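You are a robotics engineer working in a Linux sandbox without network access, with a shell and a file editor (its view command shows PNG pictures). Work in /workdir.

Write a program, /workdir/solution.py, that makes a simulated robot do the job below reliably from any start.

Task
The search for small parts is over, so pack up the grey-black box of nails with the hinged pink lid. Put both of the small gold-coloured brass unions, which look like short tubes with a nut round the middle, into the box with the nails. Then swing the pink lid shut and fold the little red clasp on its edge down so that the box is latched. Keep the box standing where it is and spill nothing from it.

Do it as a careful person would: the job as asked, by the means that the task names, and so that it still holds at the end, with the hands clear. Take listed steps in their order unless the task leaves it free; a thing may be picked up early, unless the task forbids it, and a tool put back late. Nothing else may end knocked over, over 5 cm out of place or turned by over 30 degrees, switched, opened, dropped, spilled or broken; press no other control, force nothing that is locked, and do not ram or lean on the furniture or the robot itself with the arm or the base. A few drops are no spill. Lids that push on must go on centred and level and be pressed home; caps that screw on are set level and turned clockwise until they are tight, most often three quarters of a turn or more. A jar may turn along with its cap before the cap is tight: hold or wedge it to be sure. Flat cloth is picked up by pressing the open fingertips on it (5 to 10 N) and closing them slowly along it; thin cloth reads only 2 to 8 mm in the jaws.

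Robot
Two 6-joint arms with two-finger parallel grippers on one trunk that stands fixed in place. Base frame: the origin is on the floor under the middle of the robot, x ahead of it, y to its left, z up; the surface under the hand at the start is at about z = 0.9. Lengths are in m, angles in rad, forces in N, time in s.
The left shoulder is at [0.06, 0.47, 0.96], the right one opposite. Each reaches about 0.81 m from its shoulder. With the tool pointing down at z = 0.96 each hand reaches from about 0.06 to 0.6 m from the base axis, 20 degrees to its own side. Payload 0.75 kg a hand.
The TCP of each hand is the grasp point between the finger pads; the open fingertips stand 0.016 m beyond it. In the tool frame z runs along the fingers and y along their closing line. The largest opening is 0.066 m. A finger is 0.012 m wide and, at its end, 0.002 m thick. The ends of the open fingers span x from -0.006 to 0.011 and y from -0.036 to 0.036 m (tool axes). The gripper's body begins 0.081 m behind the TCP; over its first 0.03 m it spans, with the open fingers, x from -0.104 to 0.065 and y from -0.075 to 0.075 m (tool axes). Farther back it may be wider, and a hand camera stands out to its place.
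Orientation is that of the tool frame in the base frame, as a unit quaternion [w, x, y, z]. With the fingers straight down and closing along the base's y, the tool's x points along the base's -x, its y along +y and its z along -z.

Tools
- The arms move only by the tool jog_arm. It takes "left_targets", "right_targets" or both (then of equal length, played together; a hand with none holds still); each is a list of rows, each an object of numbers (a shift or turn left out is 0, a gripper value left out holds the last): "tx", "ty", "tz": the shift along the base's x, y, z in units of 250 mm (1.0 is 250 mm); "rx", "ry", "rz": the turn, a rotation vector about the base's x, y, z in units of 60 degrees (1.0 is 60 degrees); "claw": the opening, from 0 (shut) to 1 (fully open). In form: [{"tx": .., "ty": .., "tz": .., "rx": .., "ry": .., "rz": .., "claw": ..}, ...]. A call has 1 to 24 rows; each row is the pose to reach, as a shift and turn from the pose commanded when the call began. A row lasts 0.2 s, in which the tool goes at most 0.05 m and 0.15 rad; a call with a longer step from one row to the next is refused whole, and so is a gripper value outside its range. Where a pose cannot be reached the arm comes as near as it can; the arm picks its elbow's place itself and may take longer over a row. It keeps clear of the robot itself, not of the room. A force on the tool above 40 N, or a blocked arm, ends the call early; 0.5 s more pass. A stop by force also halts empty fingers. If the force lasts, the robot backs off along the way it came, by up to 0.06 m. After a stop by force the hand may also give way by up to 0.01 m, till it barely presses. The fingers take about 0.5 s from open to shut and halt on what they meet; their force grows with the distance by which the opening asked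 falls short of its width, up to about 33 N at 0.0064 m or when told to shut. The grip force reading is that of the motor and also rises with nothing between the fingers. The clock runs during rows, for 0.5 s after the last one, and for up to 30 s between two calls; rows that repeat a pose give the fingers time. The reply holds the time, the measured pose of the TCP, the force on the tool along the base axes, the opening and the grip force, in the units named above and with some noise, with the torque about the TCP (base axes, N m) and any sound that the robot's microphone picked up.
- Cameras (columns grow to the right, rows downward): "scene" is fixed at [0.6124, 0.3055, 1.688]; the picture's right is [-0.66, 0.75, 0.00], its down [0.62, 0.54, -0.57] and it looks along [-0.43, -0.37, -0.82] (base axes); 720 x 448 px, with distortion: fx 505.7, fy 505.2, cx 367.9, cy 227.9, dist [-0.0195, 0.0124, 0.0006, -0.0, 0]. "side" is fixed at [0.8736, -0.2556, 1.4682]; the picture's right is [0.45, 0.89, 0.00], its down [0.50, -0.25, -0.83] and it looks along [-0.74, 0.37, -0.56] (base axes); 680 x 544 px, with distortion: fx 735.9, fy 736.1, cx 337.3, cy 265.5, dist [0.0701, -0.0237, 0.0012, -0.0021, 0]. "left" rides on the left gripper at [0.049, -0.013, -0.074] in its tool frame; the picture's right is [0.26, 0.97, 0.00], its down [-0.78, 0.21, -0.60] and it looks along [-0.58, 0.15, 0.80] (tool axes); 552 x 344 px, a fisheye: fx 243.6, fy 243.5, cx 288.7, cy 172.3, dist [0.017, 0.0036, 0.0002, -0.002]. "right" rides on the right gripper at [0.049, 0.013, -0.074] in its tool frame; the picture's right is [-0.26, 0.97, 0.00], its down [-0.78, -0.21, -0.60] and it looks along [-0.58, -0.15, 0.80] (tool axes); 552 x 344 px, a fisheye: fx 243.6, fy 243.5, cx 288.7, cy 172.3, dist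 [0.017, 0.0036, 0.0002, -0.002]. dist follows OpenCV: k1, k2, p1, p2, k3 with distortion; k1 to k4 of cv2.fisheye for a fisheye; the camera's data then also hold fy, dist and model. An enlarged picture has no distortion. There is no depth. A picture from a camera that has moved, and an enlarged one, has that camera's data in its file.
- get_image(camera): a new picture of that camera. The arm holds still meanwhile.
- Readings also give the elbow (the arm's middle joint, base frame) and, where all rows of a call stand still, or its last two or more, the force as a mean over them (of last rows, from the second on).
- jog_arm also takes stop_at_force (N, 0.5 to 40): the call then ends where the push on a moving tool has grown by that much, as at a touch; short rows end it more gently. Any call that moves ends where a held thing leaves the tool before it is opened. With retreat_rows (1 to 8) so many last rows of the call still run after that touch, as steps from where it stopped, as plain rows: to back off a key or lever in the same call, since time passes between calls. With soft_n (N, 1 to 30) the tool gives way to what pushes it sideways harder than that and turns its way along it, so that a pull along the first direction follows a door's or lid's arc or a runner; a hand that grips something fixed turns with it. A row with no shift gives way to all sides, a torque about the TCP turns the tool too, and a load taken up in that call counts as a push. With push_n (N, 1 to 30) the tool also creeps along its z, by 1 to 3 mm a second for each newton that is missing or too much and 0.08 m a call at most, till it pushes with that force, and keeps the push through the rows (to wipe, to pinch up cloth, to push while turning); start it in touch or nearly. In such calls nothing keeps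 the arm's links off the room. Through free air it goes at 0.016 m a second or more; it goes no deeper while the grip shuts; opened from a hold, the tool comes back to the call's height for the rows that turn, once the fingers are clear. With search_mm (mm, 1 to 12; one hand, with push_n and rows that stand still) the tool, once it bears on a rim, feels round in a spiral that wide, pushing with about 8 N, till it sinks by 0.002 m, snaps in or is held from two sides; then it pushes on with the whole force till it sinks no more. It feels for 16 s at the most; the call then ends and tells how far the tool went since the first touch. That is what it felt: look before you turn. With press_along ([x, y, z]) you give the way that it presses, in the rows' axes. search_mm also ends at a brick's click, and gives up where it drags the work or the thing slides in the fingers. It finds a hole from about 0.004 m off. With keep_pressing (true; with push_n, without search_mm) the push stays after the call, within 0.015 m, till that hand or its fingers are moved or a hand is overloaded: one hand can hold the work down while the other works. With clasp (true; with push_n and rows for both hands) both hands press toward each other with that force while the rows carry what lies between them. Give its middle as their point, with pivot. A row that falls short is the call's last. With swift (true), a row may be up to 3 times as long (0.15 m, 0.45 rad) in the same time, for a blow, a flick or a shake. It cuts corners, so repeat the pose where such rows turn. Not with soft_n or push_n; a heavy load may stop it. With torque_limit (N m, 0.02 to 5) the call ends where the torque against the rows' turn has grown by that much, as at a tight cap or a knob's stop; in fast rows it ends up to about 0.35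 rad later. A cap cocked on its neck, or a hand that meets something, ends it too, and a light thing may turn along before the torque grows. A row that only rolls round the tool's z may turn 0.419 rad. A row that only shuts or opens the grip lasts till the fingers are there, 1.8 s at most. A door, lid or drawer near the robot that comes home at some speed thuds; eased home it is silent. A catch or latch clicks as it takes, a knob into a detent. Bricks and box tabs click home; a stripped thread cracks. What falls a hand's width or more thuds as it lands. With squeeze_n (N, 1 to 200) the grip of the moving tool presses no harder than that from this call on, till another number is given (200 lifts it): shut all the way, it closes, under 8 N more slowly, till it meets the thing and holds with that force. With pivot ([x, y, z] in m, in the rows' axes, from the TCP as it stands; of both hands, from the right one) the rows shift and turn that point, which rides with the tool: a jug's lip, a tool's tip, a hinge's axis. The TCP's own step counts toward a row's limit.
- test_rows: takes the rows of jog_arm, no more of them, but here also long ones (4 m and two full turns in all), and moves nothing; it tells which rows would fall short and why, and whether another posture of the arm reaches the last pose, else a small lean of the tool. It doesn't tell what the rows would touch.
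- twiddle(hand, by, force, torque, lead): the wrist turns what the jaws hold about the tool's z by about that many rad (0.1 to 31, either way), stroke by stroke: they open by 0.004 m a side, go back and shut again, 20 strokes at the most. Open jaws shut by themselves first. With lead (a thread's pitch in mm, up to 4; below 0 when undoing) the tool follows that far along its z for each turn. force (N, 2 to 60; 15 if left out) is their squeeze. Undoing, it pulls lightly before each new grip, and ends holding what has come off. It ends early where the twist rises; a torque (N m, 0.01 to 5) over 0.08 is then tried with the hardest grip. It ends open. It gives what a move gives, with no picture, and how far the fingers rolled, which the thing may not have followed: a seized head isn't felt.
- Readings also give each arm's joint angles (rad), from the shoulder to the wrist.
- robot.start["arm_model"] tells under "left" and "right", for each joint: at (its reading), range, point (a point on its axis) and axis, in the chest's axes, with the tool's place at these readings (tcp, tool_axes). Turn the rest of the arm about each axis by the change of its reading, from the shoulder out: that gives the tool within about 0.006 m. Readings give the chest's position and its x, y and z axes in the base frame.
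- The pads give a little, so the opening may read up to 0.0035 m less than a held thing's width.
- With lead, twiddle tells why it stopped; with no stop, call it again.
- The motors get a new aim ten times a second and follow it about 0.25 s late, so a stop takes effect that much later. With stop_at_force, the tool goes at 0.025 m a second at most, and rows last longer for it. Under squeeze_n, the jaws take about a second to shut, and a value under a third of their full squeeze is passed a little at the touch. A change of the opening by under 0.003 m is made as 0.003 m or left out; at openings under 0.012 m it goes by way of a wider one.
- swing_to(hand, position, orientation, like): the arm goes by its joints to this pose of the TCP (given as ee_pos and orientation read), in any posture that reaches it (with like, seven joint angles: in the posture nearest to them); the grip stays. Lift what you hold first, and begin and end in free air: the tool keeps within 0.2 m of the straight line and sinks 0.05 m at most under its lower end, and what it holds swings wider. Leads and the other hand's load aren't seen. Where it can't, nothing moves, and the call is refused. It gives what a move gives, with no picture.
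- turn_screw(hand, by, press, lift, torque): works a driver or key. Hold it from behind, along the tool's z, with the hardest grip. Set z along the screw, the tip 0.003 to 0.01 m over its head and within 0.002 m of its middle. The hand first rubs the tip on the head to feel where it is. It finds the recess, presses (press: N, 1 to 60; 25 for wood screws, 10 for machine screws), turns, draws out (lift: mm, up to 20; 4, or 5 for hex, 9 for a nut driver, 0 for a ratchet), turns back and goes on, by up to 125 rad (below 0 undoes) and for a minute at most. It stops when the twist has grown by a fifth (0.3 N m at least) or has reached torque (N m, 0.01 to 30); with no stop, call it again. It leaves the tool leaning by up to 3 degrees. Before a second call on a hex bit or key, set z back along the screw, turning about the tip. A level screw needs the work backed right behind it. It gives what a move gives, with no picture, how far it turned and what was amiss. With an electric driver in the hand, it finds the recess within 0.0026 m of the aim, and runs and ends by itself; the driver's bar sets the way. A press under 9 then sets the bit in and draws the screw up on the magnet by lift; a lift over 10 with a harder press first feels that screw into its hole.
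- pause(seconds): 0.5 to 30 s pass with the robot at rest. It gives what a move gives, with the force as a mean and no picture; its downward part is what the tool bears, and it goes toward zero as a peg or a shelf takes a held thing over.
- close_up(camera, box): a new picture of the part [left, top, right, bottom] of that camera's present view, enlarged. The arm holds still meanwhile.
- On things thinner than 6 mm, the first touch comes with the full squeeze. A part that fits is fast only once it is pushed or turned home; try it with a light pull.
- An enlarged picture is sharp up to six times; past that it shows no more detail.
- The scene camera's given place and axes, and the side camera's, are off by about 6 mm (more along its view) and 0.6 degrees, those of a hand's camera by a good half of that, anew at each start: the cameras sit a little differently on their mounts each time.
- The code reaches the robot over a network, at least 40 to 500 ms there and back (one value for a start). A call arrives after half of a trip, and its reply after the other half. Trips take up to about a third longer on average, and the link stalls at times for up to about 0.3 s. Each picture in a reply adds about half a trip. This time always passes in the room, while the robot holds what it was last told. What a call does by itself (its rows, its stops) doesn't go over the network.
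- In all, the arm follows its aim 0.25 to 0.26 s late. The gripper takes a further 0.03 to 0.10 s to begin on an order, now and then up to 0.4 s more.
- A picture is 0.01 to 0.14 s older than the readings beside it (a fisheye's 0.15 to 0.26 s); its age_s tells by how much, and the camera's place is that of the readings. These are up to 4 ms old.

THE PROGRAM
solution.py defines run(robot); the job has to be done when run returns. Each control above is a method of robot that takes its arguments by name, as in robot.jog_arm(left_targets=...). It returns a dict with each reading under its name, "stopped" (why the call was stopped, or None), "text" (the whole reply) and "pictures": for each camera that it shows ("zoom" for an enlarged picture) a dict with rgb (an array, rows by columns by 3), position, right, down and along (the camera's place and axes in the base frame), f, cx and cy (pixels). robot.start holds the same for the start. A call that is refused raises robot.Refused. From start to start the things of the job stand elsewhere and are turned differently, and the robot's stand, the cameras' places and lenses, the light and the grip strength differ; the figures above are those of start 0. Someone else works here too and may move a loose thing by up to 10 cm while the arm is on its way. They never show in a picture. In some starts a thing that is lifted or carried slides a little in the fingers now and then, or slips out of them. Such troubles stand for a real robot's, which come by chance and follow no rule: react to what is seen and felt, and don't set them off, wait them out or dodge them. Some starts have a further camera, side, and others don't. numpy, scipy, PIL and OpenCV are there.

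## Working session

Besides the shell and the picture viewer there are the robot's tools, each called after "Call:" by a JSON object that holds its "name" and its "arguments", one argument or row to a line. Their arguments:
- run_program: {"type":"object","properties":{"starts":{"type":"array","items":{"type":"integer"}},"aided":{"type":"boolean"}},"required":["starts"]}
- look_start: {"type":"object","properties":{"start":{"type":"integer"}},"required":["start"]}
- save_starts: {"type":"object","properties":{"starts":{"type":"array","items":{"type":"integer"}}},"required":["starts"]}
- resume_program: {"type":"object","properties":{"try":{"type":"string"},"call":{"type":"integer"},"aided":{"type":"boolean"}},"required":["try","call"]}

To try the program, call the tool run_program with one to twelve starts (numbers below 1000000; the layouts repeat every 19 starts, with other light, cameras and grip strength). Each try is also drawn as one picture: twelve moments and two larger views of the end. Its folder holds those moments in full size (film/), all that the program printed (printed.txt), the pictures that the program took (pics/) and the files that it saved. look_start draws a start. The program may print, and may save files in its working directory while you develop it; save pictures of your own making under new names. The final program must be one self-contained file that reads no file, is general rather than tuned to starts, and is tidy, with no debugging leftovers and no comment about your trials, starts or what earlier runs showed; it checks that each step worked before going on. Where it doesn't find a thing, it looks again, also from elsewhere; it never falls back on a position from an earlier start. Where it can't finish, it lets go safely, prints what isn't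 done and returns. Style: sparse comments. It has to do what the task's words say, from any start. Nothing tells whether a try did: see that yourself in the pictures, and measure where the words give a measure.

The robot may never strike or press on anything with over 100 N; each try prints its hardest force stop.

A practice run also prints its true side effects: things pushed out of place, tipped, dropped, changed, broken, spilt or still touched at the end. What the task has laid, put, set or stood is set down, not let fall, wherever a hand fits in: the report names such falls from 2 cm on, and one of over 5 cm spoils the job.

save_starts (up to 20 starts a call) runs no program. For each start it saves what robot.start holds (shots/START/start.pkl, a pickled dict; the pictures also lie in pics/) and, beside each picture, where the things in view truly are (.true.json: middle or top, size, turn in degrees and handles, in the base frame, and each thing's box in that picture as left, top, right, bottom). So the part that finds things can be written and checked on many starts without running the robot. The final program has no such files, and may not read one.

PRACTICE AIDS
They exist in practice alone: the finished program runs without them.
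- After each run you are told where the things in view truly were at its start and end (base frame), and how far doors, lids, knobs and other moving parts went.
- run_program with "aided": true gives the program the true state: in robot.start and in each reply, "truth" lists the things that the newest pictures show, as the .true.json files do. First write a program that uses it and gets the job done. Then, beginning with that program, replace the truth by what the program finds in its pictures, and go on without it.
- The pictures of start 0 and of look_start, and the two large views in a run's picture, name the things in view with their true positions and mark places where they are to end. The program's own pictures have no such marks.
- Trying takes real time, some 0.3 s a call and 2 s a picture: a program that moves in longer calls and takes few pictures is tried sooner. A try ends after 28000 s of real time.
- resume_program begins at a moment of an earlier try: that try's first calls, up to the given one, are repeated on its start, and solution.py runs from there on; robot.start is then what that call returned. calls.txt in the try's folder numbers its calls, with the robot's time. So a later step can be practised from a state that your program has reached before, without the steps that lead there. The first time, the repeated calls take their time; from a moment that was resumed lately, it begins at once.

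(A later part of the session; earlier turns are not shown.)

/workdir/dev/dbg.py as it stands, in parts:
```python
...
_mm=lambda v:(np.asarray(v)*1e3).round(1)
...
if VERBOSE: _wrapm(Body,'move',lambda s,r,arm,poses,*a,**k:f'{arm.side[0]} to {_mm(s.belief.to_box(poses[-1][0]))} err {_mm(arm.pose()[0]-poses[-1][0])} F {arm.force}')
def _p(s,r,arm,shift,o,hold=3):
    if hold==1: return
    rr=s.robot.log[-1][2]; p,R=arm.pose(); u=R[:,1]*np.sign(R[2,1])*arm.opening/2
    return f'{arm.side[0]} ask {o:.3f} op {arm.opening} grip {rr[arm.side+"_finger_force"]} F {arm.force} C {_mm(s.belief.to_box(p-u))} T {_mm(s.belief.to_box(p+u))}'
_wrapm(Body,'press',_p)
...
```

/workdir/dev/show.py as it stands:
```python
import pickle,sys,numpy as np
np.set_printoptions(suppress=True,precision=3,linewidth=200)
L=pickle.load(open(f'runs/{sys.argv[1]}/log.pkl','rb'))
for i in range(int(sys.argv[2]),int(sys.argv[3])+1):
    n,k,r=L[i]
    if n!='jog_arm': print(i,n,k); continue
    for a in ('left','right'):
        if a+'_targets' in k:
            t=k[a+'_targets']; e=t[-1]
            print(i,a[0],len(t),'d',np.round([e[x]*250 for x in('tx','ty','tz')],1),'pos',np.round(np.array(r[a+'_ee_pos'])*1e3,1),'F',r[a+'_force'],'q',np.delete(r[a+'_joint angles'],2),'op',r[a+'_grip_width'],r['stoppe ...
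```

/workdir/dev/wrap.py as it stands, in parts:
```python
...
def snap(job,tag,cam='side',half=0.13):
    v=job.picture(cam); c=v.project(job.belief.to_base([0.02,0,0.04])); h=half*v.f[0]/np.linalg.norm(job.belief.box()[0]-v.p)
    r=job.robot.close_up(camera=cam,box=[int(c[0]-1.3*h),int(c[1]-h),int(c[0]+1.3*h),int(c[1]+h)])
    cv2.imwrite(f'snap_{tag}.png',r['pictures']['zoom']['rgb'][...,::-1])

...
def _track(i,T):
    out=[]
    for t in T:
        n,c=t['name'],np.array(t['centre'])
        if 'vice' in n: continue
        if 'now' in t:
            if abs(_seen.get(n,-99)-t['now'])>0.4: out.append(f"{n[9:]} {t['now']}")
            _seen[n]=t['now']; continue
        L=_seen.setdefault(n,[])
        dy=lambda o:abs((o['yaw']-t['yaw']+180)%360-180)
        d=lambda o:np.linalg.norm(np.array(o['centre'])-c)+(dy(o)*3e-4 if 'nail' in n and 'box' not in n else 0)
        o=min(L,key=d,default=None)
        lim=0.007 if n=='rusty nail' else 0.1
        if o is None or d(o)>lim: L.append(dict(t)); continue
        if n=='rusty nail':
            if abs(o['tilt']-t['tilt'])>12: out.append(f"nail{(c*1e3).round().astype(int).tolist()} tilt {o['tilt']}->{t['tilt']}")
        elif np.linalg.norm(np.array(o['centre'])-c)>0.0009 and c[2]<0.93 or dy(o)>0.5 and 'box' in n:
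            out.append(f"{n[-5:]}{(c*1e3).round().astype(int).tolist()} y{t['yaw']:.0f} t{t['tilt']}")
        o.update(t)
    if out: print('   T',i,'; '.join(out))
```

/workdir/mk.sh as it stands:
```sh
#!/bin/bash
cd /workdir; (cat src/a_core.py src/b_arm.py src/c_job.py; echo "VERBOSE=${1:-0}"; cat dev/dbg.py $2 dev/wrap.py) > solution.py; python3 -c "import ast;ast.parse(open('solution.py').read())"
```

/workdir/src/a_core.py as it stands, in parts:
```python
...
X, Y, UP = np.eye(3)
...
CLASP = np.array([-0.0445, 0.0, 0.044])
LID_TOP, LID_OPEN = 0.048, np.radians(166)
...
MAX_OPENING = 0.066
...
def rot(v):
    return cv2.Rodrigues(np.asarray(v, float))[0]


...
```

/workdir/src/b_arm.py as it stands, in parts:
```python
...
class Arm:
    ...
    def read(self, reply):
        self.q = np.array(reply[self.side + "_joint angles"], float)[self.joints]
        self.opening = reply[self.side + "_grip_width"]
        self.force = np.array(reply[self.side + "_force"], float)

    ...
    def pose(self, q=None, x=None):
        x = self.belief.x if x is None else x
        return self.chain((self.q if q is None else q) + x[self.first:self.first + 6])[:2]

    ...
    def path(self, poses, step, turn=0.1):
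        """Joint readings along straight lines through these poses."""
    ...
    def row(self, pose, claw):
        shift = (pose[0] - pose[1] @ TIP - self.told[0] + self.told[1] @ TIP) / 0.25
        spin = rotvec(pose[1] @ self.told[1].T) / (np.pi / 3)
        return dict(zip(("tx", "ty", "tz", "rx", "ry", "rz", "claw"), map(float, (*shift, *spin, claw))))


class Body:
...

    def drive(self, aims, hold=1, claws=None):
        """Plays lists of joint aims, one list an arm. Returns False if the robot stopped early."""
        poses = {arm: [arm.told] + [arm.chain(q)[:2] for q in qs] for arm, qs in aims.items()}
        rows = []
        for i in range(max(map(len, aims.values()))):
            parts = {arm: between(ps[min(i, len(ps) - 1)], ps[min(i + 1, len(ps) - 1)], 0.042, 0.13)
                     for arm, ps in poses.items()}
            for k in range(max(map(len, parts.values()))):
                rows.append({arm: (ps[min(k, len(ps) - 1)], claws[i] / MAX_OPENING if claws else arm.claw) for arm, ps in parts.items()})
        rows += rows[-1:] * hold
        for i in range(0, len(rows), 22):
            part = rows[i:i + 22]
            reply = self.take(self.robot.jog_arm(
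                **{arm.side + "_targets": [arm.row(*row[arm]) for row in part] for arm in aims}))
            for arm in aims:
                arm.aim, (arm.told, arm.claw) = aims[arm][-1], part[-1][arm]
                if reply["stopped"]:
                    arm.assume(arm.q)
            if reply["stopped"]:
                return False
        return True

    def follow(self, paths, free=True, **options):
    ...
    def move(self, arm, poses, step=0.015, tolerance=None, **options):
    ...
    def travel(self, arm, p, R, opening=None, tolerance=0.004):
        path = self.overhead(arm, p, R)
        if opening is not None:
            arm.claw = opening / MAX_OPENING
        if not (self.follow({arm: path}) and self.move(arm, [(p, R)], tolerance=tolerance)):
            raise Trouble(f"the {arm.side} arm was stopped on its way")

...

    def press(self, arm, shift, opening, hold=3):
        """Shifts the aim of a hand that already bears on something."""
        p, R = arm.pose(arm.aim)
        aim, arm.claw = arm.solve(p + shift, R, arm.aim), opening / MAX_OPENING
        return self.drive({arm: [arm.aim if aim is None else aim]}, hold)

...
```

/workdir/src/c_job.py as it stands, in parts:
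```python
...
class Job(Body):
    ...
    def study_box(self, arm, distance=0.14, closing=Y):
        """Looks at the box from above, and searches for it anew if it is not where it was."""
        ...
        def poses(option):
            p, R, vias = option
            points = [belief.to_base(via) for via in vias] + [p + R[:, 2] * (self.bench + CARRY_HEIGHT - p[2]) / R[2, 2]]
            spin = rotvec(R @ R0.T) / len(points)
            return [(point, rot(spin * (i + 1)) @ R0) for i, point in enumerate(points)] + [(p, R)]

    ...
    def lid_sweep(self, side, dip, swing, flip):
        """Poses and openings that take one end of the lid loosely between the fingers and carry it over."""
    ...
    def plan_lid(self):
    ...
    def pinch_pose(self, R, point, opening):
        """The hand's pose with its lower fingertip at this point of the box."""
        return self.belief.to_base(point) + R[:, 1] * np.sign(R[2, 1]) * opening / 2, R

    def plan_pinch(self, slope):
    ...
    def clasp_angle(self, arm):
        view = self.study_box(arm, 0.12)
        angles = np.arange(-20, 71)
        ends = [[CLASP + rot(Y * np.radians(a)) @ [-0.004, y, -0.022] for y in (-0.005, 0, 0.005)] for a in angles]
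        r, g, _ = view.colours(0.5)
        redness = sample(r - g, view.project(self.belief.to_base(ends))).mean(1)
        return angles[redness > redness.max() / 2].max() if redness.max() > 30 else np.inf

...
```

Call:
{"name": "resume_program", "arguments": {
  "try": "017_start18",
  "call": 63,
  "aided": true
}}

```text
start 18: the program ran to its end; ended at 237 s after 36 calls; force stops 0; side effects: nail tipped; picture: runs/020_start18/film.png
truly, at the start (base frame, m): brass union middle [0.543, 0.136, 0.906], turned 24.0 degrees; nail box middle [0.409, -0.08, 0.917], turned -90.0 degrees; brass union middle [0.441, -0.314, 0.906], turned -34.0 degrees; nail box lid middle [0.504, -0.08, 0.935], turned to 166.0 degrees (shut 0.0, open 166.0); nail box clasp middle [0.557, -0.08, 0.953], turned to 60.0 degrees (shut 0.0, open 60.0); rusty nail middle [0.382, -0.143, 0.906], turned -87.0 degrees; rusty nail middle [0.393, -0.146, 0.91], turned -120.0 degrees; rusty nail middle [0.391, -0.144, 0.906], turned 91.0 degrees; rusty nail middle [0.387, -0.129, 0.91], turned -128.0 degrees; rusty nail middle [0.407, -0.145, 0.913], turned 116.0 degrees; rusty nail middle [0.389, -0.016, 0.914], turned -65.0 degrees; rusty nail middle [0.393, -0.025, 0.917], turned -128.0 degrees; rusty nail middle [0.405, -0.136, 0.909], turned 67.0 degrees; rusty nail middle [0.378, -0.018, 0.906], turned -88.0 degrees; rusty nail middle [0.397, -0.136, 0.906], turned -82.0 degrees; rusty nail middle [0.414, -0.142, 0.913], turned -69.0 degrees
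truly, at the end (base frame, m): brass union middle [0.399, -0.006, 0.92], turned 9.0 degrees; nail box middle [0.408, -0.079, 0.917], turned -89.0 degrees; brass union middle [0.439, -0.154, 0.915], turned -38.0 degrees; nail box lid middle [0.409, -0.079, 0.946], turned to -0.0 degrees (shut 0.0, open 166.0); nail box clasp middle [0.361, -0.08, 0.933], turned to -0.0 degrees (shut 0.0, open 60.0); rusty nail middle [0.393, -0.083, 0.911], turned 105.0 degrees; rusty nail middle [0.397, -0.081, 0.911], turned -74.0 degrees; rusty nail middle [0.391, -0.077, 0.908], turned 83.0 degrees; rusty nail middle [0.379, -0.084, 0.906], turned 90.0 degrees; rusty nail middle [0.395, -0.023, 0.92], turned -126.0 degrees; rusty nail middle [0.412, -0.072, 0.912], turned 115.0 degrees; rusty nail middle [0.388, -0.079, 0.906], turned -83.0 degrees; rusty nail middle [0.398, -0.082, 0.907], turned -90.0 degrees; rusty nail middle [0.394, -0.085, 0.906], turned 86.0 degrees; rusty nail middle [0.404, -0.068, 0.908], turned -85.0 degrees; rusty nail middle [0.411, -0.084, 0.909], turned 78.0 degrees
truly, parts that move: nail box lid turns from 0 (shut) to 166 (open) degrees: 166 at the start, -0 to 166 on the way, -0 at the end; nail box clasp turns from 0 (shut) to 60 (open) degrees: 60 at the start, -0 to 60 on the way, -0 at the end; vice jaw slides from 0 (shut) to 80 (open) mm: 0 at the start, 0 to 0 on the way, 0 at the end; vice screw bar turns from 0 (shut) to 200 (open) degrees: 0 at the start, 0 to 0 on the way, 0 at the end
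t10; lid -0.0
   >> 75 ['heard: thud']
[75] move r to [ -3.8 -93.9  55.7] err [-0.1 -0.2  1.4] F [14.2  8.3 -3.5]
[76] move r to [  -3.8 -122.9   72.7] err [0.3 0.  0.9] F [13.4  6.  -2.7]
   T 78 nail[406, -70, 915] tilt 18->73;  disc[413, -59, 916] y-79 t18
[79] move r to [-33.3 -12.8 165.2] err [-0.   0.6 -0.6] F [14.3 16.8  8.4]
[80] look r True [(67, 68, 0.1), (130, 138, 1.5)] box [406.2 -79.1 900.4] 1.2
[82] move r to [-43.1  -1.2 148.2] err [ 0.3 -0.4 -0.7] F [-12.3 -16.   -8.7]
[83] look r True [(65, 68, 0.1), (126, 136, 0.5)] box [406.2 -79.2 900.5] 1.2
[83] clasp_angle 70
[85] move r to [-35.7  -0.   83.6] err [-0.7 -0.2  0.7] F [1.4 1.8 6.6]
[87] move r to [-35.7  -0.   63.6] err [ 0.1 -1.2 -1.3] F [ -7.9 -15.2  -3.7]
   T 88 union[427, -148, 923] y-35 t15; clasp 18.9;  disc[412, -59, 916] y-79 t17
[88] move r to [-26.5  -0.   41.3] err [-0.5  1.1  0.6] F [ -7.1 -10.    0.6]
   T 89 l box[410, -78, 917] y-89 t0; clasp 12.8
[89] grip 0.055 -> 0.0549 at [-26.7   0.9  42. ] [379.5 -78.9 942.5]
   T 90 l box[410, -77, 917] y-89 t0; union[428, -147, 923] y-35 t15; clasp 12.1
[90] move r to [-28.3  -0.   35.9] err [0.9 0.1 1.4] F [1.  4.4 8.5]
   T 91 union[401, -4, 920] y9 t60; l box[411, -77, 917] y-89 t0; union[429, -147, 923] y-35 t15
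[91] press r ask 0.055 op 0.0554 grip 1.1 F [ 4.2  9.5 15.3] C [-50.6   1.6  24. ] T [-1.3  1.2 49.3]
   T 92 l box[411, -76, 917] y-89 t0; clasp 7.0
[92] press r ask 0.051 op 0.0528 grip 4.9 F [ 4.   9.9 17.3] C [-48.2   2.   25.6] T [-1.4  1.7 50.1]
   T 93 union[400, -4, 920] y9 t60; union[430, -147, 923] y-35 t16; clasp -0.0
   >> 93 ['heard: click']
[93] press r ask 0.047 op 0.0499 grip 9.4 F [ 3.8  7.8 19.6] C [-45.5   1.4  26. ] T [-1.4  1.1 49.3]
   T 94 union[402, -4, 920] y10 t61; l box[412, -77, 917] y-88 t0; union[444, -152, 915] y-37 t29; nail[401, -79, 911] tilt 3->30; nail[402, -80, 907] tilt 2->86; nail[398, -83, 906] tilt 10->45; nail[408, -66, 908] tilt 61->93; nail[417, -69, 912] tilt 21->35
[94] grip 0.052 -> 0.0528 at [-23.3   0.7  36.7] [382.9 -79.  937.2]
   T 95 union[399, -6, 920] y9 t61; l box[409, -79, 917] y-89 t0; union[440, -154, 915] y-38 t29
   T 96 l box[408, -79, 917] y-89 t0; union[439, -154, 915] y-38 t29
[96] move r to [-49.1  -1.8  82.6] err [-0.1  0.6  0.3] F [ 3.2  1.3 -7.8]
   T 97  disc[416, -60, 911] y-68 t8
[98] move r to [-43.2  -1.2 148.2] err [1.  0.7 0.2] F [13.4 17.6  6.8]
[99] look r True [(64, 68, 0.1), (127, 136, 2.3)] box [405.1 -80.8 900.5] 1.5
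[99] clasp_angle 1
```

```bash
cd /workdir && head -24 runs/020_start18/printed.txt; python3 dev/show.py 020_start18 88 96
```

```text
   T 64 lid 166.0; clasp 60.0
[66] move r to [-33.3 -12.8 165.2] err [ 0.7  0.3 -1.4] F [ 1.7  1.8 -7.7]
[67] look r True [(67, 68, 0.1), (138, 148, 0.6)] box [406.9 -82.1 900.3] 0.1
[69] move r to [  93.7 -122.9   46.1] err [-2.2 -0.9  1. ] F [ 3.9 -0.2  5.5]
[70] move r to [ 93.7 -97.9  31.1] err [-0.9  0.  -1.2] F [-13.5  -5.1   1.8]
[71] move r to [ 93.7 -77.9  31.1] err [ 0.1 -0.3 -1.3] F [-13.8  -4.6   1.1]
   T 72 union[399, -6, 921] y8 t59; l box[409, -78, 917] y-89 t0; union[425, -148, 923] y-34 t9; lid 82.3
   T 73 union[399, -6, 920] y8 t59; lid 49.7
   T 74 union[399, -5, 920] y9 t60; lid 15.9
   T 75 union[426, -148, 923] y-34 t10; lid -0.0
   >> 75 ['heard: thud']
[75] move r to [ -3.8 -93.9  55.7] err [-0.1 -0.2  1.4] F [14.2  8.3 -3.5]
[76] move r to [  -3.8 -122.9   72.7] err [0.3 0.  0.9] F [13.4  6.  -2.7]
   T 78 nail[406, -70, 915] tilt 18->73;  disc[413, -59, 916] y-79 t18
[79] move r to [-33.3 -12.8 165.2] err [-0.   0.6 -0.6] F [14.3 16.8  8.4]
[80] look r True [(67, 68, 0.1), (130, 138, 1.5)] box [406.2 -79.1 900.4] 1.2
[82] move r to [-43.1  -1.2 148.2] err [ 0.3 -0.4 -0.7] F [-12.3 -16.   -8.7]
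[83] look r True [(65, 68, 0.1), (126, 136, 0.5)] box [406.2 -79.2 900.5] 1.2
[83] clasp_angle 70
[85] move r to [-35.7  -0.   83.6] err [-0.7 -0.2  0.7] F [1.4 1.8 6.6]
[87] move r to [-35.7  -0.   63.6] err [ 0.1 -1.2 -1.3] F [ -7.9 -15.2  -3.7]
   T 88 union[427, -148, 923] y-35 t15; clasp 18.9;  disc[412, -59, 916] y-79 t17
[88] move r to [-26.5  -0.   41.3] err [-0.5  1.1  0.6] F [ -7.1 -10.    0.6]
   T 89 l box[410, -78, 917] y-89 t0; clasp 12.8
88 r 12 d [ 11.2   0.8 -20.9] pos [373.  -78.1 955.2] F [-7.1, -10.0, 0.6] q [ 1.031  0.365  1.48  -0.391  1.086 -0.349] op 0.0598 None
89 r 3 d [-0.  0. -0.] pos [373.6 -78.2 955.2] F [-5.9, -7.6, -0.7] q [ 1.031  0.365  1.48  -0.393  1.086 -0.349] op 0.0549 None
90 r 4 d [-4.5 -2.7 -9.8] pos [372.5 -79.3 950.9] F [1.0, 4.4, 8.5] q [ 1.031  0.365  1.496 -0.396  1.07  -0.339] op 0.0551 None
91 r 4 d [ 0.  -0.1 -7. ] pos [374. -78. 950.] F [4.2, 9.5, 15.3] q [ 1.033  0.365  1.503 -0.41   1.054 -0.321] op 0.0554 None
92 r 4 d [ 0.  -0.1 -4. ] pos [375.5 -78.3 950.2] F [4.0, 9.9, 17.3] q [ 1.033  0.361  1.508 -0.417  1.044 -0.319] op 0.0528 None
93 r 4 d [ 0. -0. -2.] pos [376.1 -78.6 950.8] F [3.8, 7.8, 19.6] q [ 1.031  0.361  1.51  -0.421  1.04  -0.319] op 0.0499 None
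94 r 3 d [0. 0. 0.] pos [376.7 -78.9 950.3] F [2.7, 4.7, 15.2] q [ 1.03   0.36   1.515 -0.422  1.035 -0.323] op 0.0528 None
95 r 2 d [-0.1  0.2 13. ] pos [373.3 -80.8 951.4] F [-5.5, -11.6, 1.3] q [ 1.03   0.36   1.504 -0.403  1.065 -0.34 ] op 0.052 None
96 r 6 d [-22.1   0.1  67.9] pos [350.5 -80.3 995.9] F [3.2, 1.3, -7.8] q [ 1.075  0.286  1.463 -0.389  1.185 -0.347] op 0.0515 None
```

```bash
cd /workdir && python3 - <<'E'
s=open('src/b_arm.py').read()
s=s.replace("def drive(self, aims, hold=1, claws=None):","def drive(self, aims, hold=1, claws=None, **options):")
s=s.replace("""                **{arm.side + "_targets": [arm.row(*row[arm]) for row in part] for arm in aims}))""","""                **{arm.side + "_targets": [arm.row(*row[arm]) for row in part] for arm in aims}, **options))""")
s=s.replace("def press(self, arm, shift, opening, hold=3):","def press(self, arm, shift, opening, hold=3, **options):")
s=s.replace("return self.drive({arm: [arm.aim if aim is None else aim]}, hold)","return self.drive({arm: [arm.aim if aim is None else aim]}, hold, **options)")
open('src/b_arm.py','w').write(s)
s=open('dev/dbg.py').read()
s=s.replace("def _p(s,r,arm,shift,o,hold=3):","def _p(s,r,arm,shift,o,hold=3,**k):").replace("f'{arm.side[0]} ask {o:.3f} op","f'{k.get(\"squeeze_n\",\"\")} ask {o:.3f} op")
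open('dev/dbg.py','w').write(s)
s=open('dev/wrap.py').read()
s=s.replace("    out=[]\n    for t in T:","    out=[]; ch=[]\n    for t in T:")
s=s.replace("""            if abs(o['tilt']-t['tilt'])>12: out.append(f"nail{(c*1e3).round().astype(int).tolist()} tilt {o['tilt']}->{t['tilt']}")""","""            if abs(o['tilt']-t['tilt'])>1: ch.append(abs(o['tilt']-t['tilt']))""")
s=s.replace("    if out: print('   T'","    if ch: out.append(f'ROLL {sorted(ch)[::-1]}')\n    if out: print('   T'")
s=s.replace("""out.append(f"{n[-5:]}{(c*1e3).round().astype(int).tolist()} y{t['yaw']:.0f} t{t['tilt']}")""","""out.append(f"{n[-4:]} {((c-o['centre'])*1e3).round().astype(int).tolist()}".replace(', ',','))""")
open('dev/wrap.py','w').write(s)
E
cat > dev/x_st.py <<'E'
STATE='/workdir/runs/017_start18/state_latch_80.pkl'
def pinch_clasp(self, arm, R):
    opening=0.056
    arc = [self.pinch_pose(R, CLASP + rot(Y * angle) @ [-0.003, 0, -0.018], opening) for angle in np.radians([85, 60, 45, 33])]
    self.travel(arm, arc[0][0] + 0.025 * UP, R, opening)
    self.heard = ""
    seat = np.array([-0.058, 0, LID_TOP - opening * abs(R[2, 1])])
    if self.move(arm, [(arc[0][0] + 0.005 * UP, R)], 0.008, 0.002) and self.move(arm, arc, 0.003):
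        going = self.move(arm, [self.pinch_pose(R, seat, opening)], 0.002, free=False)
        rest = arm.aim
        self.press(arm,-UP*0.004,opening,1)
        self.press(arm,-UP*0.004,opening)
        for sq in (3,5,7,10,13,16,20):
            self.press(arm,-UP*0.0015,0.0,3,squeeze_n=sq)
            if 'click' in self.heard: break
        for sq in (6,3,1):
            self.press(arm,0*UP,0.0,3,squeeze_n=sq)
        self.press(arm,0*UP,arm.opening,3,squeeze_n=200)
        for k in range(6): self.press(arm,UP*0.003,arm.claw*MAX_OPENING,2)
    p, R = arm.pose()
    self.move(arm, [(p - 0.05 * R[:, 2], R)], 0.01)
Job.pinch_clasp=pinch_clasp
def stage(job):
    plan=job.plan_pinch(np.radians(26)); job.clasp_angle(plan[0]); job.pinch_clasp(*plan)
E
./mk.sh 0 dev/x_st.py
```

```text
(no output)
```

Call:
{"name": "resume_program", "arguments": {
  "try": "017_start18",
  "call": 80,
  "aided": true
}}

```text
start 18: the program ran to its end; ended at 249 s after 27 calls; force stops 0; side effects: nail tipped; picture: runs/021_start18/film.png
truly, at the start (base frame, m): brass union middle [0.543, 0.136, 0.906], turned 24.0 degrees; nail box middle [0.409, -0.08, 0.917], turned -90.0 degrees; brass union middle [0.441, -0.314, 0.906], turned -34.0 degrees; nail box lid middle [0.504, -0.08, 0.935], turned to 166.0 degrees (shut 0.0, open 166.0); nail box clasp middle [0.557, -0.08, 0.953], turned to 60.0 degrees (shut 0.0, open 60.0); rusty nail middle [0.382, -0.143, 0.906], turned -87.0 degrees; rusty nail middle [0.393, -0.146, 0.91], turned -120.0 degrees; rusty nail middle [0.391, -0.144, 0.906], turned 91.0 degrees; rusty nail middle [0.387, -0.129, 0.91], turned -128.0 degrees; rusty nail middle [0.407, -0.145, 0.913], turned 116.0 degrees; rusty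 nail middle [0.389, -0.016, 0.914], turned -65.0 degrees; rusty nail middle [0.393, -0.025, 0.917], turned -128.0 degrees; rusty nail middle [0.405, -0.136, 0.909], turned 67.0 degrees; rusty nail middle [0.378, -0.018, 0.906], turned -88.0 degrees; rusty nail middle [0.397, -0.136, 0.906], turned -82.0 degrees; rusty nail middle [0.414, -0.142, 0.913], turned -69.0 degrees
truly, at the end (base frame, m): brass union middle [0.396, -0.006, 0.92], turned 10.0 degrees; nail box middle [0.407, -0.079, 0.917], turned -88.0 degrees; brass union middle [0.439, -0.155, 0.915], turned -38.0 degrees; nail box lid middle [0.409, -0.079, 0.946], turned to -0.0 degrees (shut 0.0, open 166.0); nail box clasp middle [0.361, -0.08, 0.933], turned to -0.0 degrees (shut 0.0, open 60.0); rusty nail middle [0.378, -0.083, 0.906], turned 91.0 degrees; rusty nail middle [0.393, -0.082, 0.912], turned 103.0 degrees; rusty nail middle [0.389, -0.076, 0.908], turned 77.0 degrees; rusty nail middle [0.386, -0.079, 0.906], turned -82.0 degrees; rusty nail middle [0.402, -0.082, 0.912], turned -78.0 degrees; rusty nail middle [0.398, -0.081, 0.909], turned -99.0 degrees; rusty nail middle [0.405, -0.07, 0.914], turned -108.0 degrees; rusty nail middle [0.394, -0.084, 0.906], turned 86.0 degrees; rusty nail middle [0.399, -0.081, 0.906], turned 93.0 degrees; rusty nail middle [0.393, -0.023, 0.92], turned -125.0 degrees; rusty nail middle [0.412, -0.071, 0.912], turned 118.0 degrees
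truly, parts that move: nail box lid turns from 0 (shut) to 166 (open) degrees: 166 at the start, -0 to 166 on the way, -0 at the end; nail box clasp turns from 0 (shut) to 60 (open) degrees: 60 at the start, -0 to 60 on the way, -0 at the end; vice jaw slides from 0 (shut) to 80 (open) mm: 0 at the start, 0 to 0 on the way, 0 at the end; vice screw bar turns from 0 (shut) to 200 (open) degrees: 0 at the start, 0 to 0 on the way, 0 at the end
   T 81 lid -0.0; clasp 59.9
[83] look r True [(65, 68, 0.1), (126, 138, 0.8)] box [406.8 -80.  900.4] 1.6
[83] clasp_angle 70
   T 88 clasp 33.7; disc [-1,0,0]
   T 89 nion [1,0,0]; clasp 28.0; ROLL [18, 3]
   T 90 nion [1,1,0];  box [1,2,0]; nion [1,1,0]
   T 91 nion [1,1,0];  box [1,0,0]; nion [1,1,0]
[91] press  ask 0.056 op 0.0562 grip 1.3 F [ 0.2  2.9 13.3] C [-56.    1.4  24.4] T [-5.8  1.6 49.6]
   T 92  box [0,1,0]; nion [1,0,0]; clasp 26.6
[92] press 3 ask 0.000 op 0.0546 grip 5.1 F [ 1.3  5.4 14.8] C [-54.    1.3  24.1] T [-5.5  1.6 49.2]
   T 93 ROLL [2]
[93] press 5 ask 0.000 op 0.0546 grip 4.8 F [ 0.6  4.7 16.1] C [-54.3   2.3  24.3] T [-5.9  2.6 49.5]
   T 94 nion [1,0,0];  box [1,0,0]; clasp 25.5
[94] press 7 ask 0.000 op 0.0546 grip 4.7 F [ 2.6  8.  19.7] C [-53.9   2.6  24.3] T [-5.5  2.8 49.7]
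   T 95 nion [1,0,0]
[95] press 10 ask 0.000 op 0.0541 grip 8.8 F [ 2.1  6.1 19.5] C [-53.5   2.4  24. ] T [-5.6  2.6 49.2]
   T 96 clasp -0.0
   >> 96 ['heard: click']
[96] press 13 ask 0.000 op 0.0445 grip 11.8 F [ 4.6  4.7 19.8] C [-44.9   2.4  27.4] T [-5.8  2.4 48.7]
[97] press 6 ask 0.000 op 0.0445 grip 6.6 F [-1.8 -5.7 14.2] C [-44.9   2.4  27.4] T [-5.8  2.4 48.7]
[98] press 3 ask 0.000 op 0.0447 grip 4.4 F [ 4.8  7.  21.3] C [-44.9   2.6  27.4] T [-5.6  2.6 48.7]
[99] press 1 ask 0.000 op 0.0458 grip 3.8 F [ 3.5  5.5 19.7] C [-45.5   2.4  27.1] T [-5.2  2.4 49. ]
   T 100 nion [-1,0,0]; nion [13,-6,-8]; ROLL [40, 35, 8, 7, 2]
[100] press 200 ask 0.046 op 0.0473 grip 4.7 F [-0.3 -3.5 14.7] C [-46.7   2.5  27.1] T [-5.1  2.5 49.7]
[101] press  ask 0.046 op 0.0471 grip 3.7 F [-1.7 -3.8 10.9] C [-46.7   2.2  27.1] T [-5.3  2.4 49.6]
[102] press  ask 0.046 op 0.0473 grip 4.7 F [-0.2 -3.7  8.3] C [-46.6   1.5  27.5] T [-5.  2. 50.]
   T 103 nion [-1,-1,0];  box [-2,-1,0]; nion [-2,-1,0]
[103] press  ask 0.046 op 0.0468 grip 3.1 F [-2.1 -7.2  6.2] C [-48.3   0.4  27.7] T [-6.9  0.8 49.5]
   T 104 nion [-1,0,0];  box [-1,-1,0]; nion [-1,-1,0]
[104] press  ask 0.046 op 0.0468 grip 2.8 F [-3.1 -9.3  3.6] C [-49.3  -0.2  27.8] T [-7.8  0.1 49.5]
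   T 105 nion [-1,-1,0];  box [0,-1,0]; nion [-1,-1,0]
[105] press  ask 0.046 op 0.0465 grip 1.6 F [-4.  -9.   2.4] C [-50.   -1.1  27.4] T [-8.6 -0.8 48.7]
   T 106 nion [-1,-1,0];  box [-2,0,0]; nion [-1,0,0]
[106] press  ask 0.046 op 0.0463 grip 1.7 F [ -4.6 -11.    0.7] C [-51.   -1.2  28.1] T [-9.7 -1.  49. ]
   T 107 nion [-1,0,0];  box [-1,-1,0]; nion [-1,-1,0]
```

```bash
cd /workdir && cat > dev/x_st.py <<'E'
STATE='/workdir/runs/017_start18/state_shut_lid_63.pkl'
def swing_lid(self, arm, poses, openings, outward):
    p, R = poses[0]
    self.travel(arm, p + 0.045 * outward + 0.015 * UP, R, openings[0], 0.003)
    self.lid_touched, self.heard = True, ""
    going = self.move(arm, [(p + 0.02 * outward, R)], 0.008, 0.002) and self.move(arm, [(p, R)], 0.005)
    for i in range(1,33,3):
        part=slice(i,i+3)
        if going and "thud" not in self.heard:
            going = self.follow({arm: arm.path(poses[part], 1, 1)}, claws=openings[part])
            print(i,'err',_mm(arm.pose()[0]-poses[part][-1][0]),arm.opening)
            if i in (4,13,19,31): snap(self,i,'side',0.09)
    p, R = poses[-1]
    for k in (4,8,12,16,20):
        self.move(arm, [(p + k*0.001 * outward - min(k,8)*0.0008 * UP, R)], 0.002)
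        print('err',_mm(arm.pose()[0]-p))
    self.move(arm, [(p + 0.045 * outward + 0.015 * UP, R)])
Job.swing_lid=swing_lid
def stage(job):
    plan=job.plan_lid(); print(plan[1:]); job.study_box(plan[0]); job.swing_lid(plan[0], *job.lid_sweep(*plan[1:]))
E
./mk.sh 0 dev/x_st.py
```

```text
(no output)
```

Call:
{"name": "resume_program", "arguments": {
  "try": "017_start18",
  "call": 63,
  "aided": true
}}

```text
start 18: the program ran to its end; ended at 208 s after 33 calls; force stops 0; side effects: nail tipped; picture: runs/022_start18/film.png
truly, at the start (base frame, m): brass union middle [0.543, 0.136, 0.906], turned 24.0 degrees; nail box middle [0.409, -0.08, 0.917], turned -90.0 degrees; brass union middle [0.441, -0.314, 0.906], turned -34.0 degrees; nail box lid middle [0.504, -0.08, 0.935], turned to 166.0 degrees (shut 0.0, open 166.0); nail box clasp middle [0.557, -0.08, 0.953], turned to 60.0 degrees (shut 0.0, open 60.0); rusty nail middle [0.382, -0.143, 0.906], turned -87.0 degrees; rusty nail middle [0.393, -0.146, 0.91], turned -120.0 degrees; rusty nail middle [0.391, -0.144, 0.906], turned 91.0 degrees; rusty nail middle [0.387, -0.129, 0.91], turned -128.0 degrees; rusty nail middle [0.407, -0.145, 0.913], turned 116.0 degrees; rusty nail middle [0.389, -0.016, 0.914], turned -65.0 degrees; rusty nail middle [0.393, -0.025, 0.917], turned -128.0 degrees; rusty nail middle [0.405, -0.136, 0.909], turned 67.0 degrees; rusty nail middle [0.378, -0.018, 0.906], turned -88.0 degrees; rusty nail middle [0.397, -0.136, 0.906], turned -82.0 degrees; rusty nail middle [0.414, -0.142, 0.913], turned -69.0 degrees
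truly, at the end (base frame, m): brass union middle [0.398, -0.005, 0.92], turned 9.0 degrees; nail box middle [0.409, -0.077, 0.917], turned -89.0 degrees; brass union middle [0.428, -0.147, 0.923], turned -35.0 degrees; nail box lid middle [0.41, -0.077, 0.946], turned to -0.0 degrees (shut 0.0, open 166.0); nail box clasp middle [0.354, -0.078, 0.942], turned to 59.9 degrees (shut 0.0, open 60.0); rusty nail middle [0.409, -0.143, 0.912], turned 117.0 degrees; rusty nail middle [0.427, -0.143, 0.912], turned 98.0 degrees; rusty nail middle [0.395, -0.143, 0.91], turned -118.0 degrees; rusty nail middle [0.416, -0.139, 0.912], turned -67.0 degrees; rusty nail middle [0.393, -0.141, 0.906], turned 92.0 degrees; rusty nail middle [0.413, -0.14, 0.906], turned 96.0 degrees; rusty nail middle [0.435, -0.143, 0.912], turned -126.0 degrees; rusty nail middle [0.413, -0.138, 0.909], turned -104.0 degrees; rusty nail middle [0.406, -0.133, 0.909], turned 69.0 degrees; rusty nail middle [0.383, -0.141, 0.906], turned -86.0 degrees; rusty nail middle [0.429, -0.137, 0.909], turned 63.0 degrees
truly, parts that move: nail box lid turns from 0 (shut) to 166 (open) degrees: 166 at the start, -0 to 166 on the way, -0 at the end; nail box clasp turns from 0 (shut) to 60 (open) degrees: 60 at the start, 59.9 to 60 on the way, 59.9 at the end; vice jaw slides from 0 (shut) to 80 (open) mm: 0 at the start, 0 to 0 on the way, 0 at the end; vice screw bar turns from 0 (shut) to 200 (open) degrees: 0 at the start, 0 to 0 on the way, 0 at the end
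(-1, 0.75, 0, -1)
   T 64 lid 166.0; clasp 60.0
[67] look r True [(67, 68, 0.1), (140, 148, 0.8)] box [407.  -82.  900.2] 0.1
   T 72 nion [-1,1,0];  box [1,1,0]; nion [2,1,0]; lid 153.4
1 err [ 1.3  0.1 -3.5] 0.0486
   T 73  box [0,1,0]; nion [0,1,0]; lid 133.6; ROLL [2, 2]
4 err [ 0.5  0.7 -0.4] 0.0455
   T 76 nion [0,1,0]; lid 115.5; ROLL [2]
7 err [0.3 0.1 1.5] 0.0398
   T 77  box [-1,0,0]; lid 101.6; ROLL [2]
10 err [1.1 0.2 2.9] 0.0367
   T 78 nion [0,1,0]; nion [1,0,0]; lid 85.7
13 err [-0.1  0.9  3. ] 0.0338
   T 81 nion [0,0,-1]; lid 78.3; ROLL [3]
16 err [0.  0.4 0.8] 0.0338
   T 82 lid 73.4; ROLL [2]
19 err [-0.3 -0.5  0.7] 0.0338
   T 84 nion [1,0,0]; ROLL [3, 2]
   T 85 lid 67.7
22 err [-0.6 -0.8 -0.6] 0.0338
   T 86 lid 45.2; ROLL [4]
25 err [ 0.  -0.1  0.5] 0.0393
   T 87  box [1,0,0]; nion [1,0,0]; lid 30.1
28 err [-0.3  0.4  1.5] 0.0473
   T 88  box [0,1,0]; nion [0,1,0]; lid 16.7
31 err [-0.9 -0.2 -1.8] 0.0502
   T 91 lid 14.7
err [-0.  -3.6 -2. ]
   T 92 lid 6.6
err [-1.3 -8.  -6.8]
   T 93 nion [1,0,0]; lid -0.0
   >> 93 ['heard: thud']
err [  0.1 -11.9  -5.8]
err [  0.7 -15.7  -6. ]
err [ -0.4 -19.8  -6.5]
```

```bash
cd /workdir && python3 - <<'E'
import cv2,numpy as np
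ims=[cv2.resize(cv2.imread(f'runs/022_start18/snap_{n}.png'),(620,480)) for n in (4,13,19,31)]
cv2.imwrite('v/a.png',np.vstack([np.hstack(ims[:2]),np.hstack(ims[2:])]))
E
```

```text
(no output)
```

View /workdir/v/a.png

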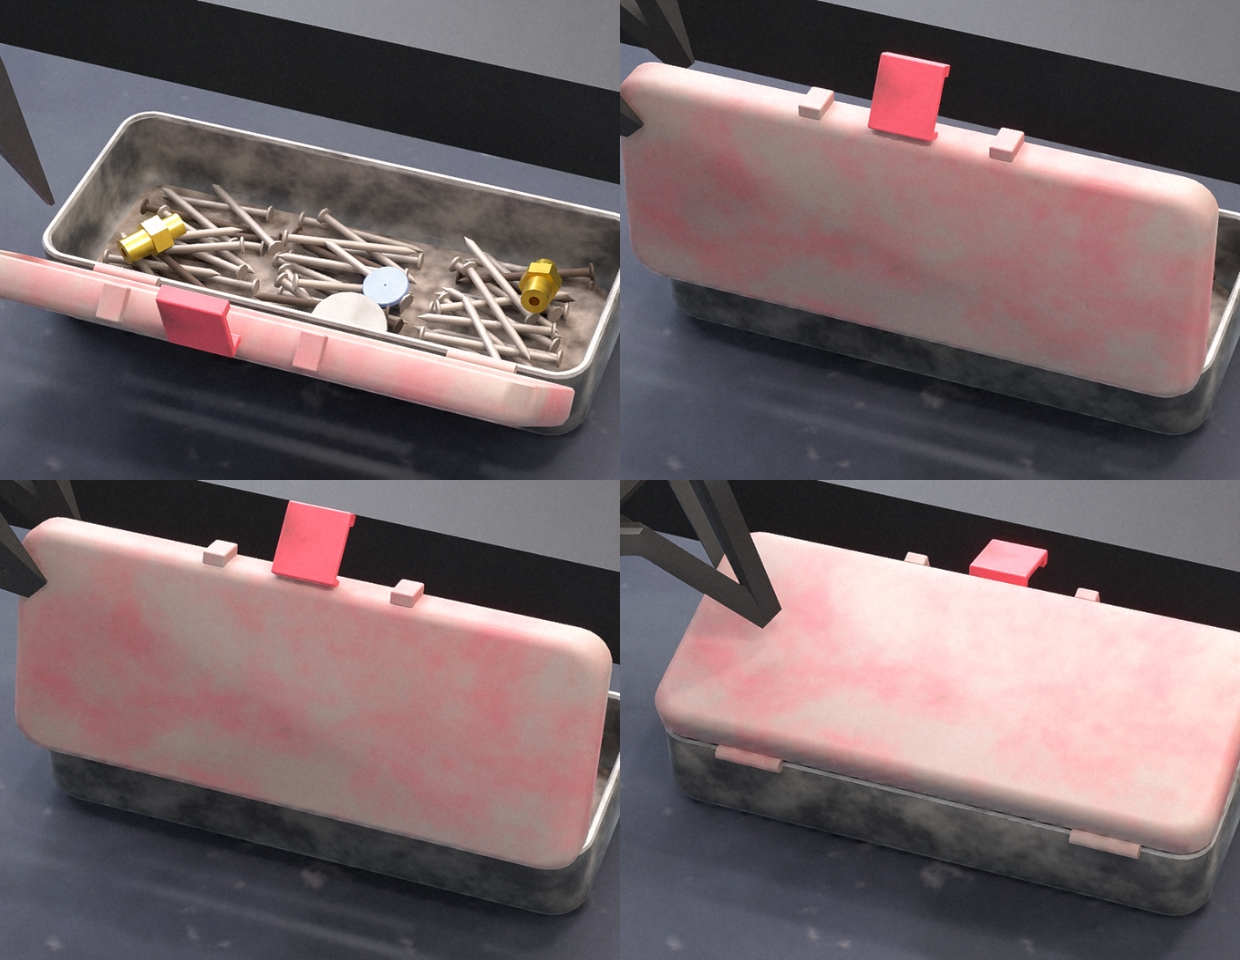

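```bash
cd /workdir && tail -8 runs/022_start18/calls.txt; echo 'def run(robot): pass' > solution.py
```

```text
89 195.7 s get_image
90 196.4 s close_up
91 198.5 s jog_arm
92 200.5 s jog_arm
93 202.5 s jog_arm
94 204.3 s jog_arm
95 206.1 s jog_arm
96 208.0 s jog_arm
```

Call:
{"name": "resume_program", "arguments": {
  "try": "022_start18",
  "call": 92,
  "aided": true
}}

```text
start 18: the program ran to its end; ended at 201 s after 0 calls; force stops 0; side effects: nail tipped; nail box lid is still touched; nail box lid does not stay where it was left; picture: runs/023_start18/film.png
truly, at the start (base frame, m): brass union middle [0.543, 0.136, 0.906], turned 24.0 degrees; nail box middle [0.409, -0.08, 0.917], turned -90.0 degrees; brass union middle [0.441, -0.314, 0.906], turned -34.0 degrees; nail box lid middle [0.504, -0.08, 0.935], turned to 166.0 degrees (shut 0.0, open 166.0); nail box clasp middle [0.557, -0.08, 0.953], turned to 60.0 degrees (shut 0.0, open 60.0); rusty nail middle [0.382, -0.143, 0.906], turned -87.0 degrees; rusty nail middle [0.393, -0.146, 0.91], turned -120.0 degrees; rusty nail middle [0.391, -0.144, 0.906], turned 91.0 degrees; rusty nail middle [0.387, -0.129, 0.91], turned -128.0 degrees; rusty nail middle [0.407, -0.145, 0.913], turned 116.0 degrees; rusty nail middle [0.389, -0.016, 0.914], turned -65.0 degrees; rusty nail middle [0.393, -0.025, 0.917], turned -128.0 degrees; rusty nail middle [0.405, -0.136, 0.909], turned 67.0 degrees; rusty nail middle [0.378, -0.018, 0.906], turned -88.0 degrees; rusty nail middle [0.397, -0.136, 0.906], turned -82.0 degrees; rusty nail middle [0.414, -0.142, 0.913], turned -69.0 degrees
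truly, at the end (base frame, m): brass union middle [0.398, -0.005, 0.92], turned 9.0 degrees; nail box middle [0.409, -0.077, 0.917], turned -89.0 degrees; brass union middle [0.427, -0.147, 0.923], turned -35.0 degrees; nail box lid middle [0.411, -0.077, 0.952], turned to 6.5 degrees (shut 0.0, open 166.0); nail box clasp middle [0.356, -0.078, 0.953], turned to 60.0 degrees (shut 0.0, open 60.0); rusty nail middle [0.409, -0.143, 0.912], turned 117.0 degrees; rusty nail middle [0.395, -0.143, 0.91], turned -118.0 degrees; rusty nail middle [0.416, -0.139, 0.912], turned -67.0 degrees; rusty nail middle [0.427, -0.143, 0.912], turned 98.0 degrees; rusty nail middle [0.393, -0.141, 0.906], turned 92.0 degrees; rusty nail middle [0.413, -0.14, 0.906], turned 96.0 degrees; rusty nail middle [0.413, -0.138, 0.909], turned -104.0 degrees; rusty nail middle [0.406, -0.133, 0.909], turned 69.0 degrees; rusty nail middle [0.403, -0.138, 0.906], turned -83.0 degrees; rusty nail middle [0.383, -0.141, 0.906], turned -86.0 degrees; rusty nail middle [0.435, -0.143, 0.912], turned -126.0 degrees
truly, parts that move: nail box lid turns from 0 (shut) to 166 (open) degrees: 166 at the start, 6.5 to 166 on the way, 6.5 at the end; nail box clasp turns from 0 (shut) to 60 (open) degrees: 60 at the start, 60 to 60 on the way, 60 at the end; vice jaw slides from 0 (shut) to 80 (open) mm: 0 at the start, 0 to 0 on the way, 0 at the end; vice screw bar turns from 0 (shut) to 200 (open) degrees: 0 at the start, 0 to 0 on the way, 0 at the end
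```

Call:
{"name": "resume_program", "arguments": {
  "try": "022_start18",
  "call": 77
}}

```text
start 18: the program ran to its end; ended at 179 s after 0 calls; force stops 0; side effects: nail tipped; nail box lid is still touched; picture: runs/024_start18/film.png
truly, at the start (base frame, m): brass union middle [0.543, 0.136, 0.906], turned 24.0 degrees; nail box middle [0.409, -0.08, 0.917], turned -90.0 degrees; brass union middle [0.441, -0.314, 0.906], turned -34.0 degrees; nail box lid middle [0.504, -0.08, 0.935], turned to 166.0 degrees (shut 0.0, open 166.0); nail box clasp middle [0.557, -0.08, 0.953], turned to 60.0 degrees (shut 0.0, open 60.0); rusty nail middle [0.382, -0.143, 0.906], turned -87.0 degrees; rusty nail middle [0.393, -0.146, 0.91], turned -120.0 degrees; rusty nail middle [0.391, -0.144, 0.906], turned 91.0 degrees; rusty nail middle [0.387, -0.129, 0.91], turned -128.0 degrees; rusty nail middle [0.407, -0.145, 0.913], turned 116.0 degrees; rusty nail middle [0.389, -0.016, 0.914], turned -65.0 degrees; rusty nail middle [0.393, -0.025, 0.917], turned -128.0 degrees; rusty nail middle [0.405, -0.136, 0.909], turned 67.0 degrees; rusty nail middle [0.378, -0.018, 0.906], turned -88.0 degrees; rusty nail middle [0.397, -0.136, 0.906], turned -82.0 degrees; rusty nail middle [0.414, -0.142, 0.913], turned -69.0 degrees
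truly, at the end (base frame, m): brass union middle [0.398, -0.006, 0.921], turned 8.0 degrees; nail box middle [0.408, -0.078, 0.917], turned -89.0 degrees; brass union middle [0.424, -0.148, 0.923], turned -34.0 degrees; nail box lid middle [0.476, -0.077, 0.978], turned to 101.5 degrees (shut 0.0, open 166.0); nail box clasp middle [0.483, -0.077, 1.034], turned to 60.0 degrees (shut 0.0, open 60.0); rusty nail middle [0.434, -0.144, 0.913], turned -127.0 degrees; rusty nail middle [0.426, -0.143, 0.912], turned 97.0 degrees; rusty nail middle [0.43, -0.131, 0.914], turned 65.0 degrees; rusty nail middle [0.443, -0.142, 0.906], turned -88.0 degrees; rusty nail middle [0.434, -0.139, 0.91], turned -116.0 degrees; rusty nail middle [0.429, -0.137, 0.909], turned 63.0 degrees; rusty nail middle [0.433, -0.134, 0.906], turned 88.0 degrees; rusty nail middle [0.415, -0.14, 0.912], turned -68.0 degrees; rusty nail middle [0.409, -0.143, 0.912], turned 117.0 degrees; rusty nail middle [0.412, -0.139, 0.909], turned -104.0 degrees; rusty nail middle [0.421, -0.133, 0.906], turned -88.0 degrees
truly, parts that move: nail box lid turns from 0 (shut) to 166 (open) degrees: 166 at the start, 101.5 to 166 on the way, 101.5 at the end; nail box clasp turns from 0 (shut) to 60 (open) degrees: 60 at the start, 60 to 60 on the way, 60 at the end; vice jaw slides from 0 (shut) to 80 (open) mm: 0 at the start, 0 to 0 on the way, 0 at the end; vice screw bar turns from 0 (shut) to 200 (open) degrees: 0 at the start, 0 to 0 on the way, 0 at the end
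```

```bash
cd /workdir && cat > dev/x_st.py <<'E'
STATE='/workdir/runs/017_start18/state_shut_lid_63.pkl'
def swing_lid(self, arm, poses, openings, outward):
    p, R = poses[0]
    self.travel(arm, p + 0.045 * outward + 0.015 * UP, R, openings[0], 0.003)
    self.lid_touched, self.heard = True, ""
    snap(self,0,'side',0.05)
    going = self.move(arm, [(p + 0.02 * outward, R)], 0.008, 0.002) and self.move(arm, [(p, R)], 0.005)
    snap(self,1,'side',0.05)
    for i in range(1,7):
        going = self.follow({arm: arm.path(poses[i:i+1], 0.0015, 1)},hold=0)
        print(i,'err',_mm(arm.pose()[0]-poses[i][0]),arm.opening)
        if i in (1,2,3,6): snap(self,i+1,'side',0.05)
Job.swing_lid=swing_lid
def stage(job):
    plan=job.plan_lid(); print(plan[1:]); job.study_box(plan[0]); job.swing_lid(plan[0], *job.lid_sweep(*plan[1:]))
E
./mk.sh 0 dev/x_st.py
```

```text
(no output)
```

Call:
{"name": "resume_program", "arguments": {
  "try": "017_start18",
  "call": 63,
  "aided": true
}}

```text
start 18: the program ran to its end; ended at 195 s after 27 calls; force stops 0; side effects: nail box lid is still touched; nail box lid does not stay where it was left; picture: runs/025_start18/film.png
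truly, at the start (base frame, m): brass union middle [0.543, 0.136, 0.906], turned 24.0 degrees; nail box middle [0.409, -0.08, 0.917], turned -90.0 degrees; brass union middle [0.441, -0.314, 0.906], turned -34.0 degrees; nail box lid middle [0.504, -0.08, 0.935], turned to 166.0 degrees (shut 0.0, open 166.0); nail box clasp middle [0.557, -0.08, 0.953], turned to 60.0 degrees (shut 0.0, open 60.0); rusty nail middle [0.382, -0.143, 0.906], turned -87.0 degrees; rusty nail middle [0.393, -0.146, 0.91], turned -120.0 degrees; rusty nail middle [0.391, -0.144, 0.906], turned 91.0 degrees; rusty nail middle [0.387, -0.129, 0.91], turned -128.0 degrees; rusty nail middle [0.407, -0.145, 0.913], turned 116.0 degrees; rusty nail middle [0.389, -0.016, 0.914], turned -65.0 degrees; rusty nail middle [0.393, -0.025, 0.917], turned -128.0 degrees; rusty nail middle [0.405, -0.136, 0.909], turned 67.0 degrees; rusty nail middle [0.378, -0.018, 0.906], turned -88.0 degrees; rusty nail middle [0.397, -0.136, 0.906], turned -82.0 degrees; rusty nail middle [0.414, -0.142, 0.913], turned -69.0 degrees
truly, at the end (base frame, m): brass union middle [0.398, -0.007, 0.921], turned 7.0 degrees; nail box middle [0.409, -0.078, 0.917], turned -89.0 degrees; brass union middle [0.425, -0.148, 0.923], turned -35.0 degrees; nail box lid middle [0.497, -0.077, 0.96], turned to 135.0 degrees (shut 0.0, open 166.0); nail box clasp middle [0.533, -0.077, 1.003], turned to 60.0 degrees (shut 0.0, open 60.0); rusty nail middle [0.434, -0.144, 0.913], turned -127.0 degrees; rusty nail middle [0.442, -0.143, 0.906], turned -89.0 degrees; rusty nail middle [0.433, -0.139, 0.91], turned -116.0 degrees; rusty nail middle [0.426, -0.144, 0.912], turned 97.0 degrees; rusty nail middle [0.43, -0.132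, 0.914], turned 65.0 degrees; rusty nail middle [0.433, -0.134, 0.906], turned 88.0 degrees; rusty nail middle [0.428, -0.138, 0.909], turned 62.0 degrees; rusty nail middle [0.415, -0.14, 0.912], turned -68.0 degrees; rusty nail middle [0.421, -0.134, 0.906], turned -88.0 degrees; rusty nail middle [0.408, -0.143, 0.912], turned 117.0 degrees; rusty nail middle [0.412, -0.139, 0.909], turned -104.0 degrees
truly, parts that move: nail box lid turns from 0 (shut) to 166 (open) degrees: 166 at the start, 135 to 166 on the way, 135 at the end; nail box clasp turns from 0 (shut) to 60 (open) degrees: 60 at the start, 60 to 60 on the way, 60 at the end; vice jaw slides from 0 (shut) to 80 (open) mm: 0 at the start, 0 to 0 on the way, 0 at the end; vice screw bar turns from 0 (shut) to 200 (open) degrees: 0 at the start, 0 to 0 on the way, 0 at the end
(-1, 0.75, 0, -1)
   T 64 lid 166.0; clasp 60.0
[67] look r True [(67, 68, 0.1), (139, 148, 1.1)] box [407.1 -82.  900. ] 0.1
   T 77  box [1,0,0]; nion [1,0,0]; lid 164.3
1 err [-0.4 -0.2 -3.7] 0.0515
   T 80 nion [-1,0,0]; nion [1,1,0]; lid 158.1
2 err [ 1.1 -0.9 -0.3] 0.0515
   T 83 nion [0,1,0];  box [0,1,0]; lid 152.3
3 err [1.5 0.2 0.5] 0.0515
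   T 85 lid 151.7
   T 86 nion [0,1,0]; lid 146.3; ROLL [2]
4 err [-0.2  0.1 -0.7] 0.0515
   T 87 lid 140.3
5 err [0.2 0.5 0.8] 0.0515
   T 88  box [0,1,0]; lid 135.3
6 err [ 0.2 -0.1  1.4] 0.0515
   T 90 nion [1,0,0]
```

```bash
cd /workdir && cat > solution.py <<'E'
def run(robot):
    t=0
    def go(c,sq,n=1,move=0):
        nonlocal t
        k={} if sq is None else dict(squeeze_n=sq)
        r=robot.jog_arm(left_targets=[dict(claw=c/0.066,tz=move)]*n,**k)
        print(c,sq,move,'dt',round(r['time']-t,2),r['left_grip_width'],r['left_finger_force']); t=r['time']
    go(0.066,None); go(0.066,None)
    for sq in (200,1,5,9):
        go(0.01,sq); go(0.066,sq)
    for sq in (1,5):
        go(0.0,sq); go(0.066,sq)
    go(0.0,1,1,0.004); go(0.0,1,1,0.004); go(0.0,1,1,0.004); go(0.066,1,1,0.004); go(0.066,1,1,0.004)
    go(0.04,1,1,0.004); go(0.04,1,1,0.004);go(0.0415,1); go(0.043,1); go(0.044,1); go(0.043,200); go(0.041,200)
E
```

```text
(no output)
```

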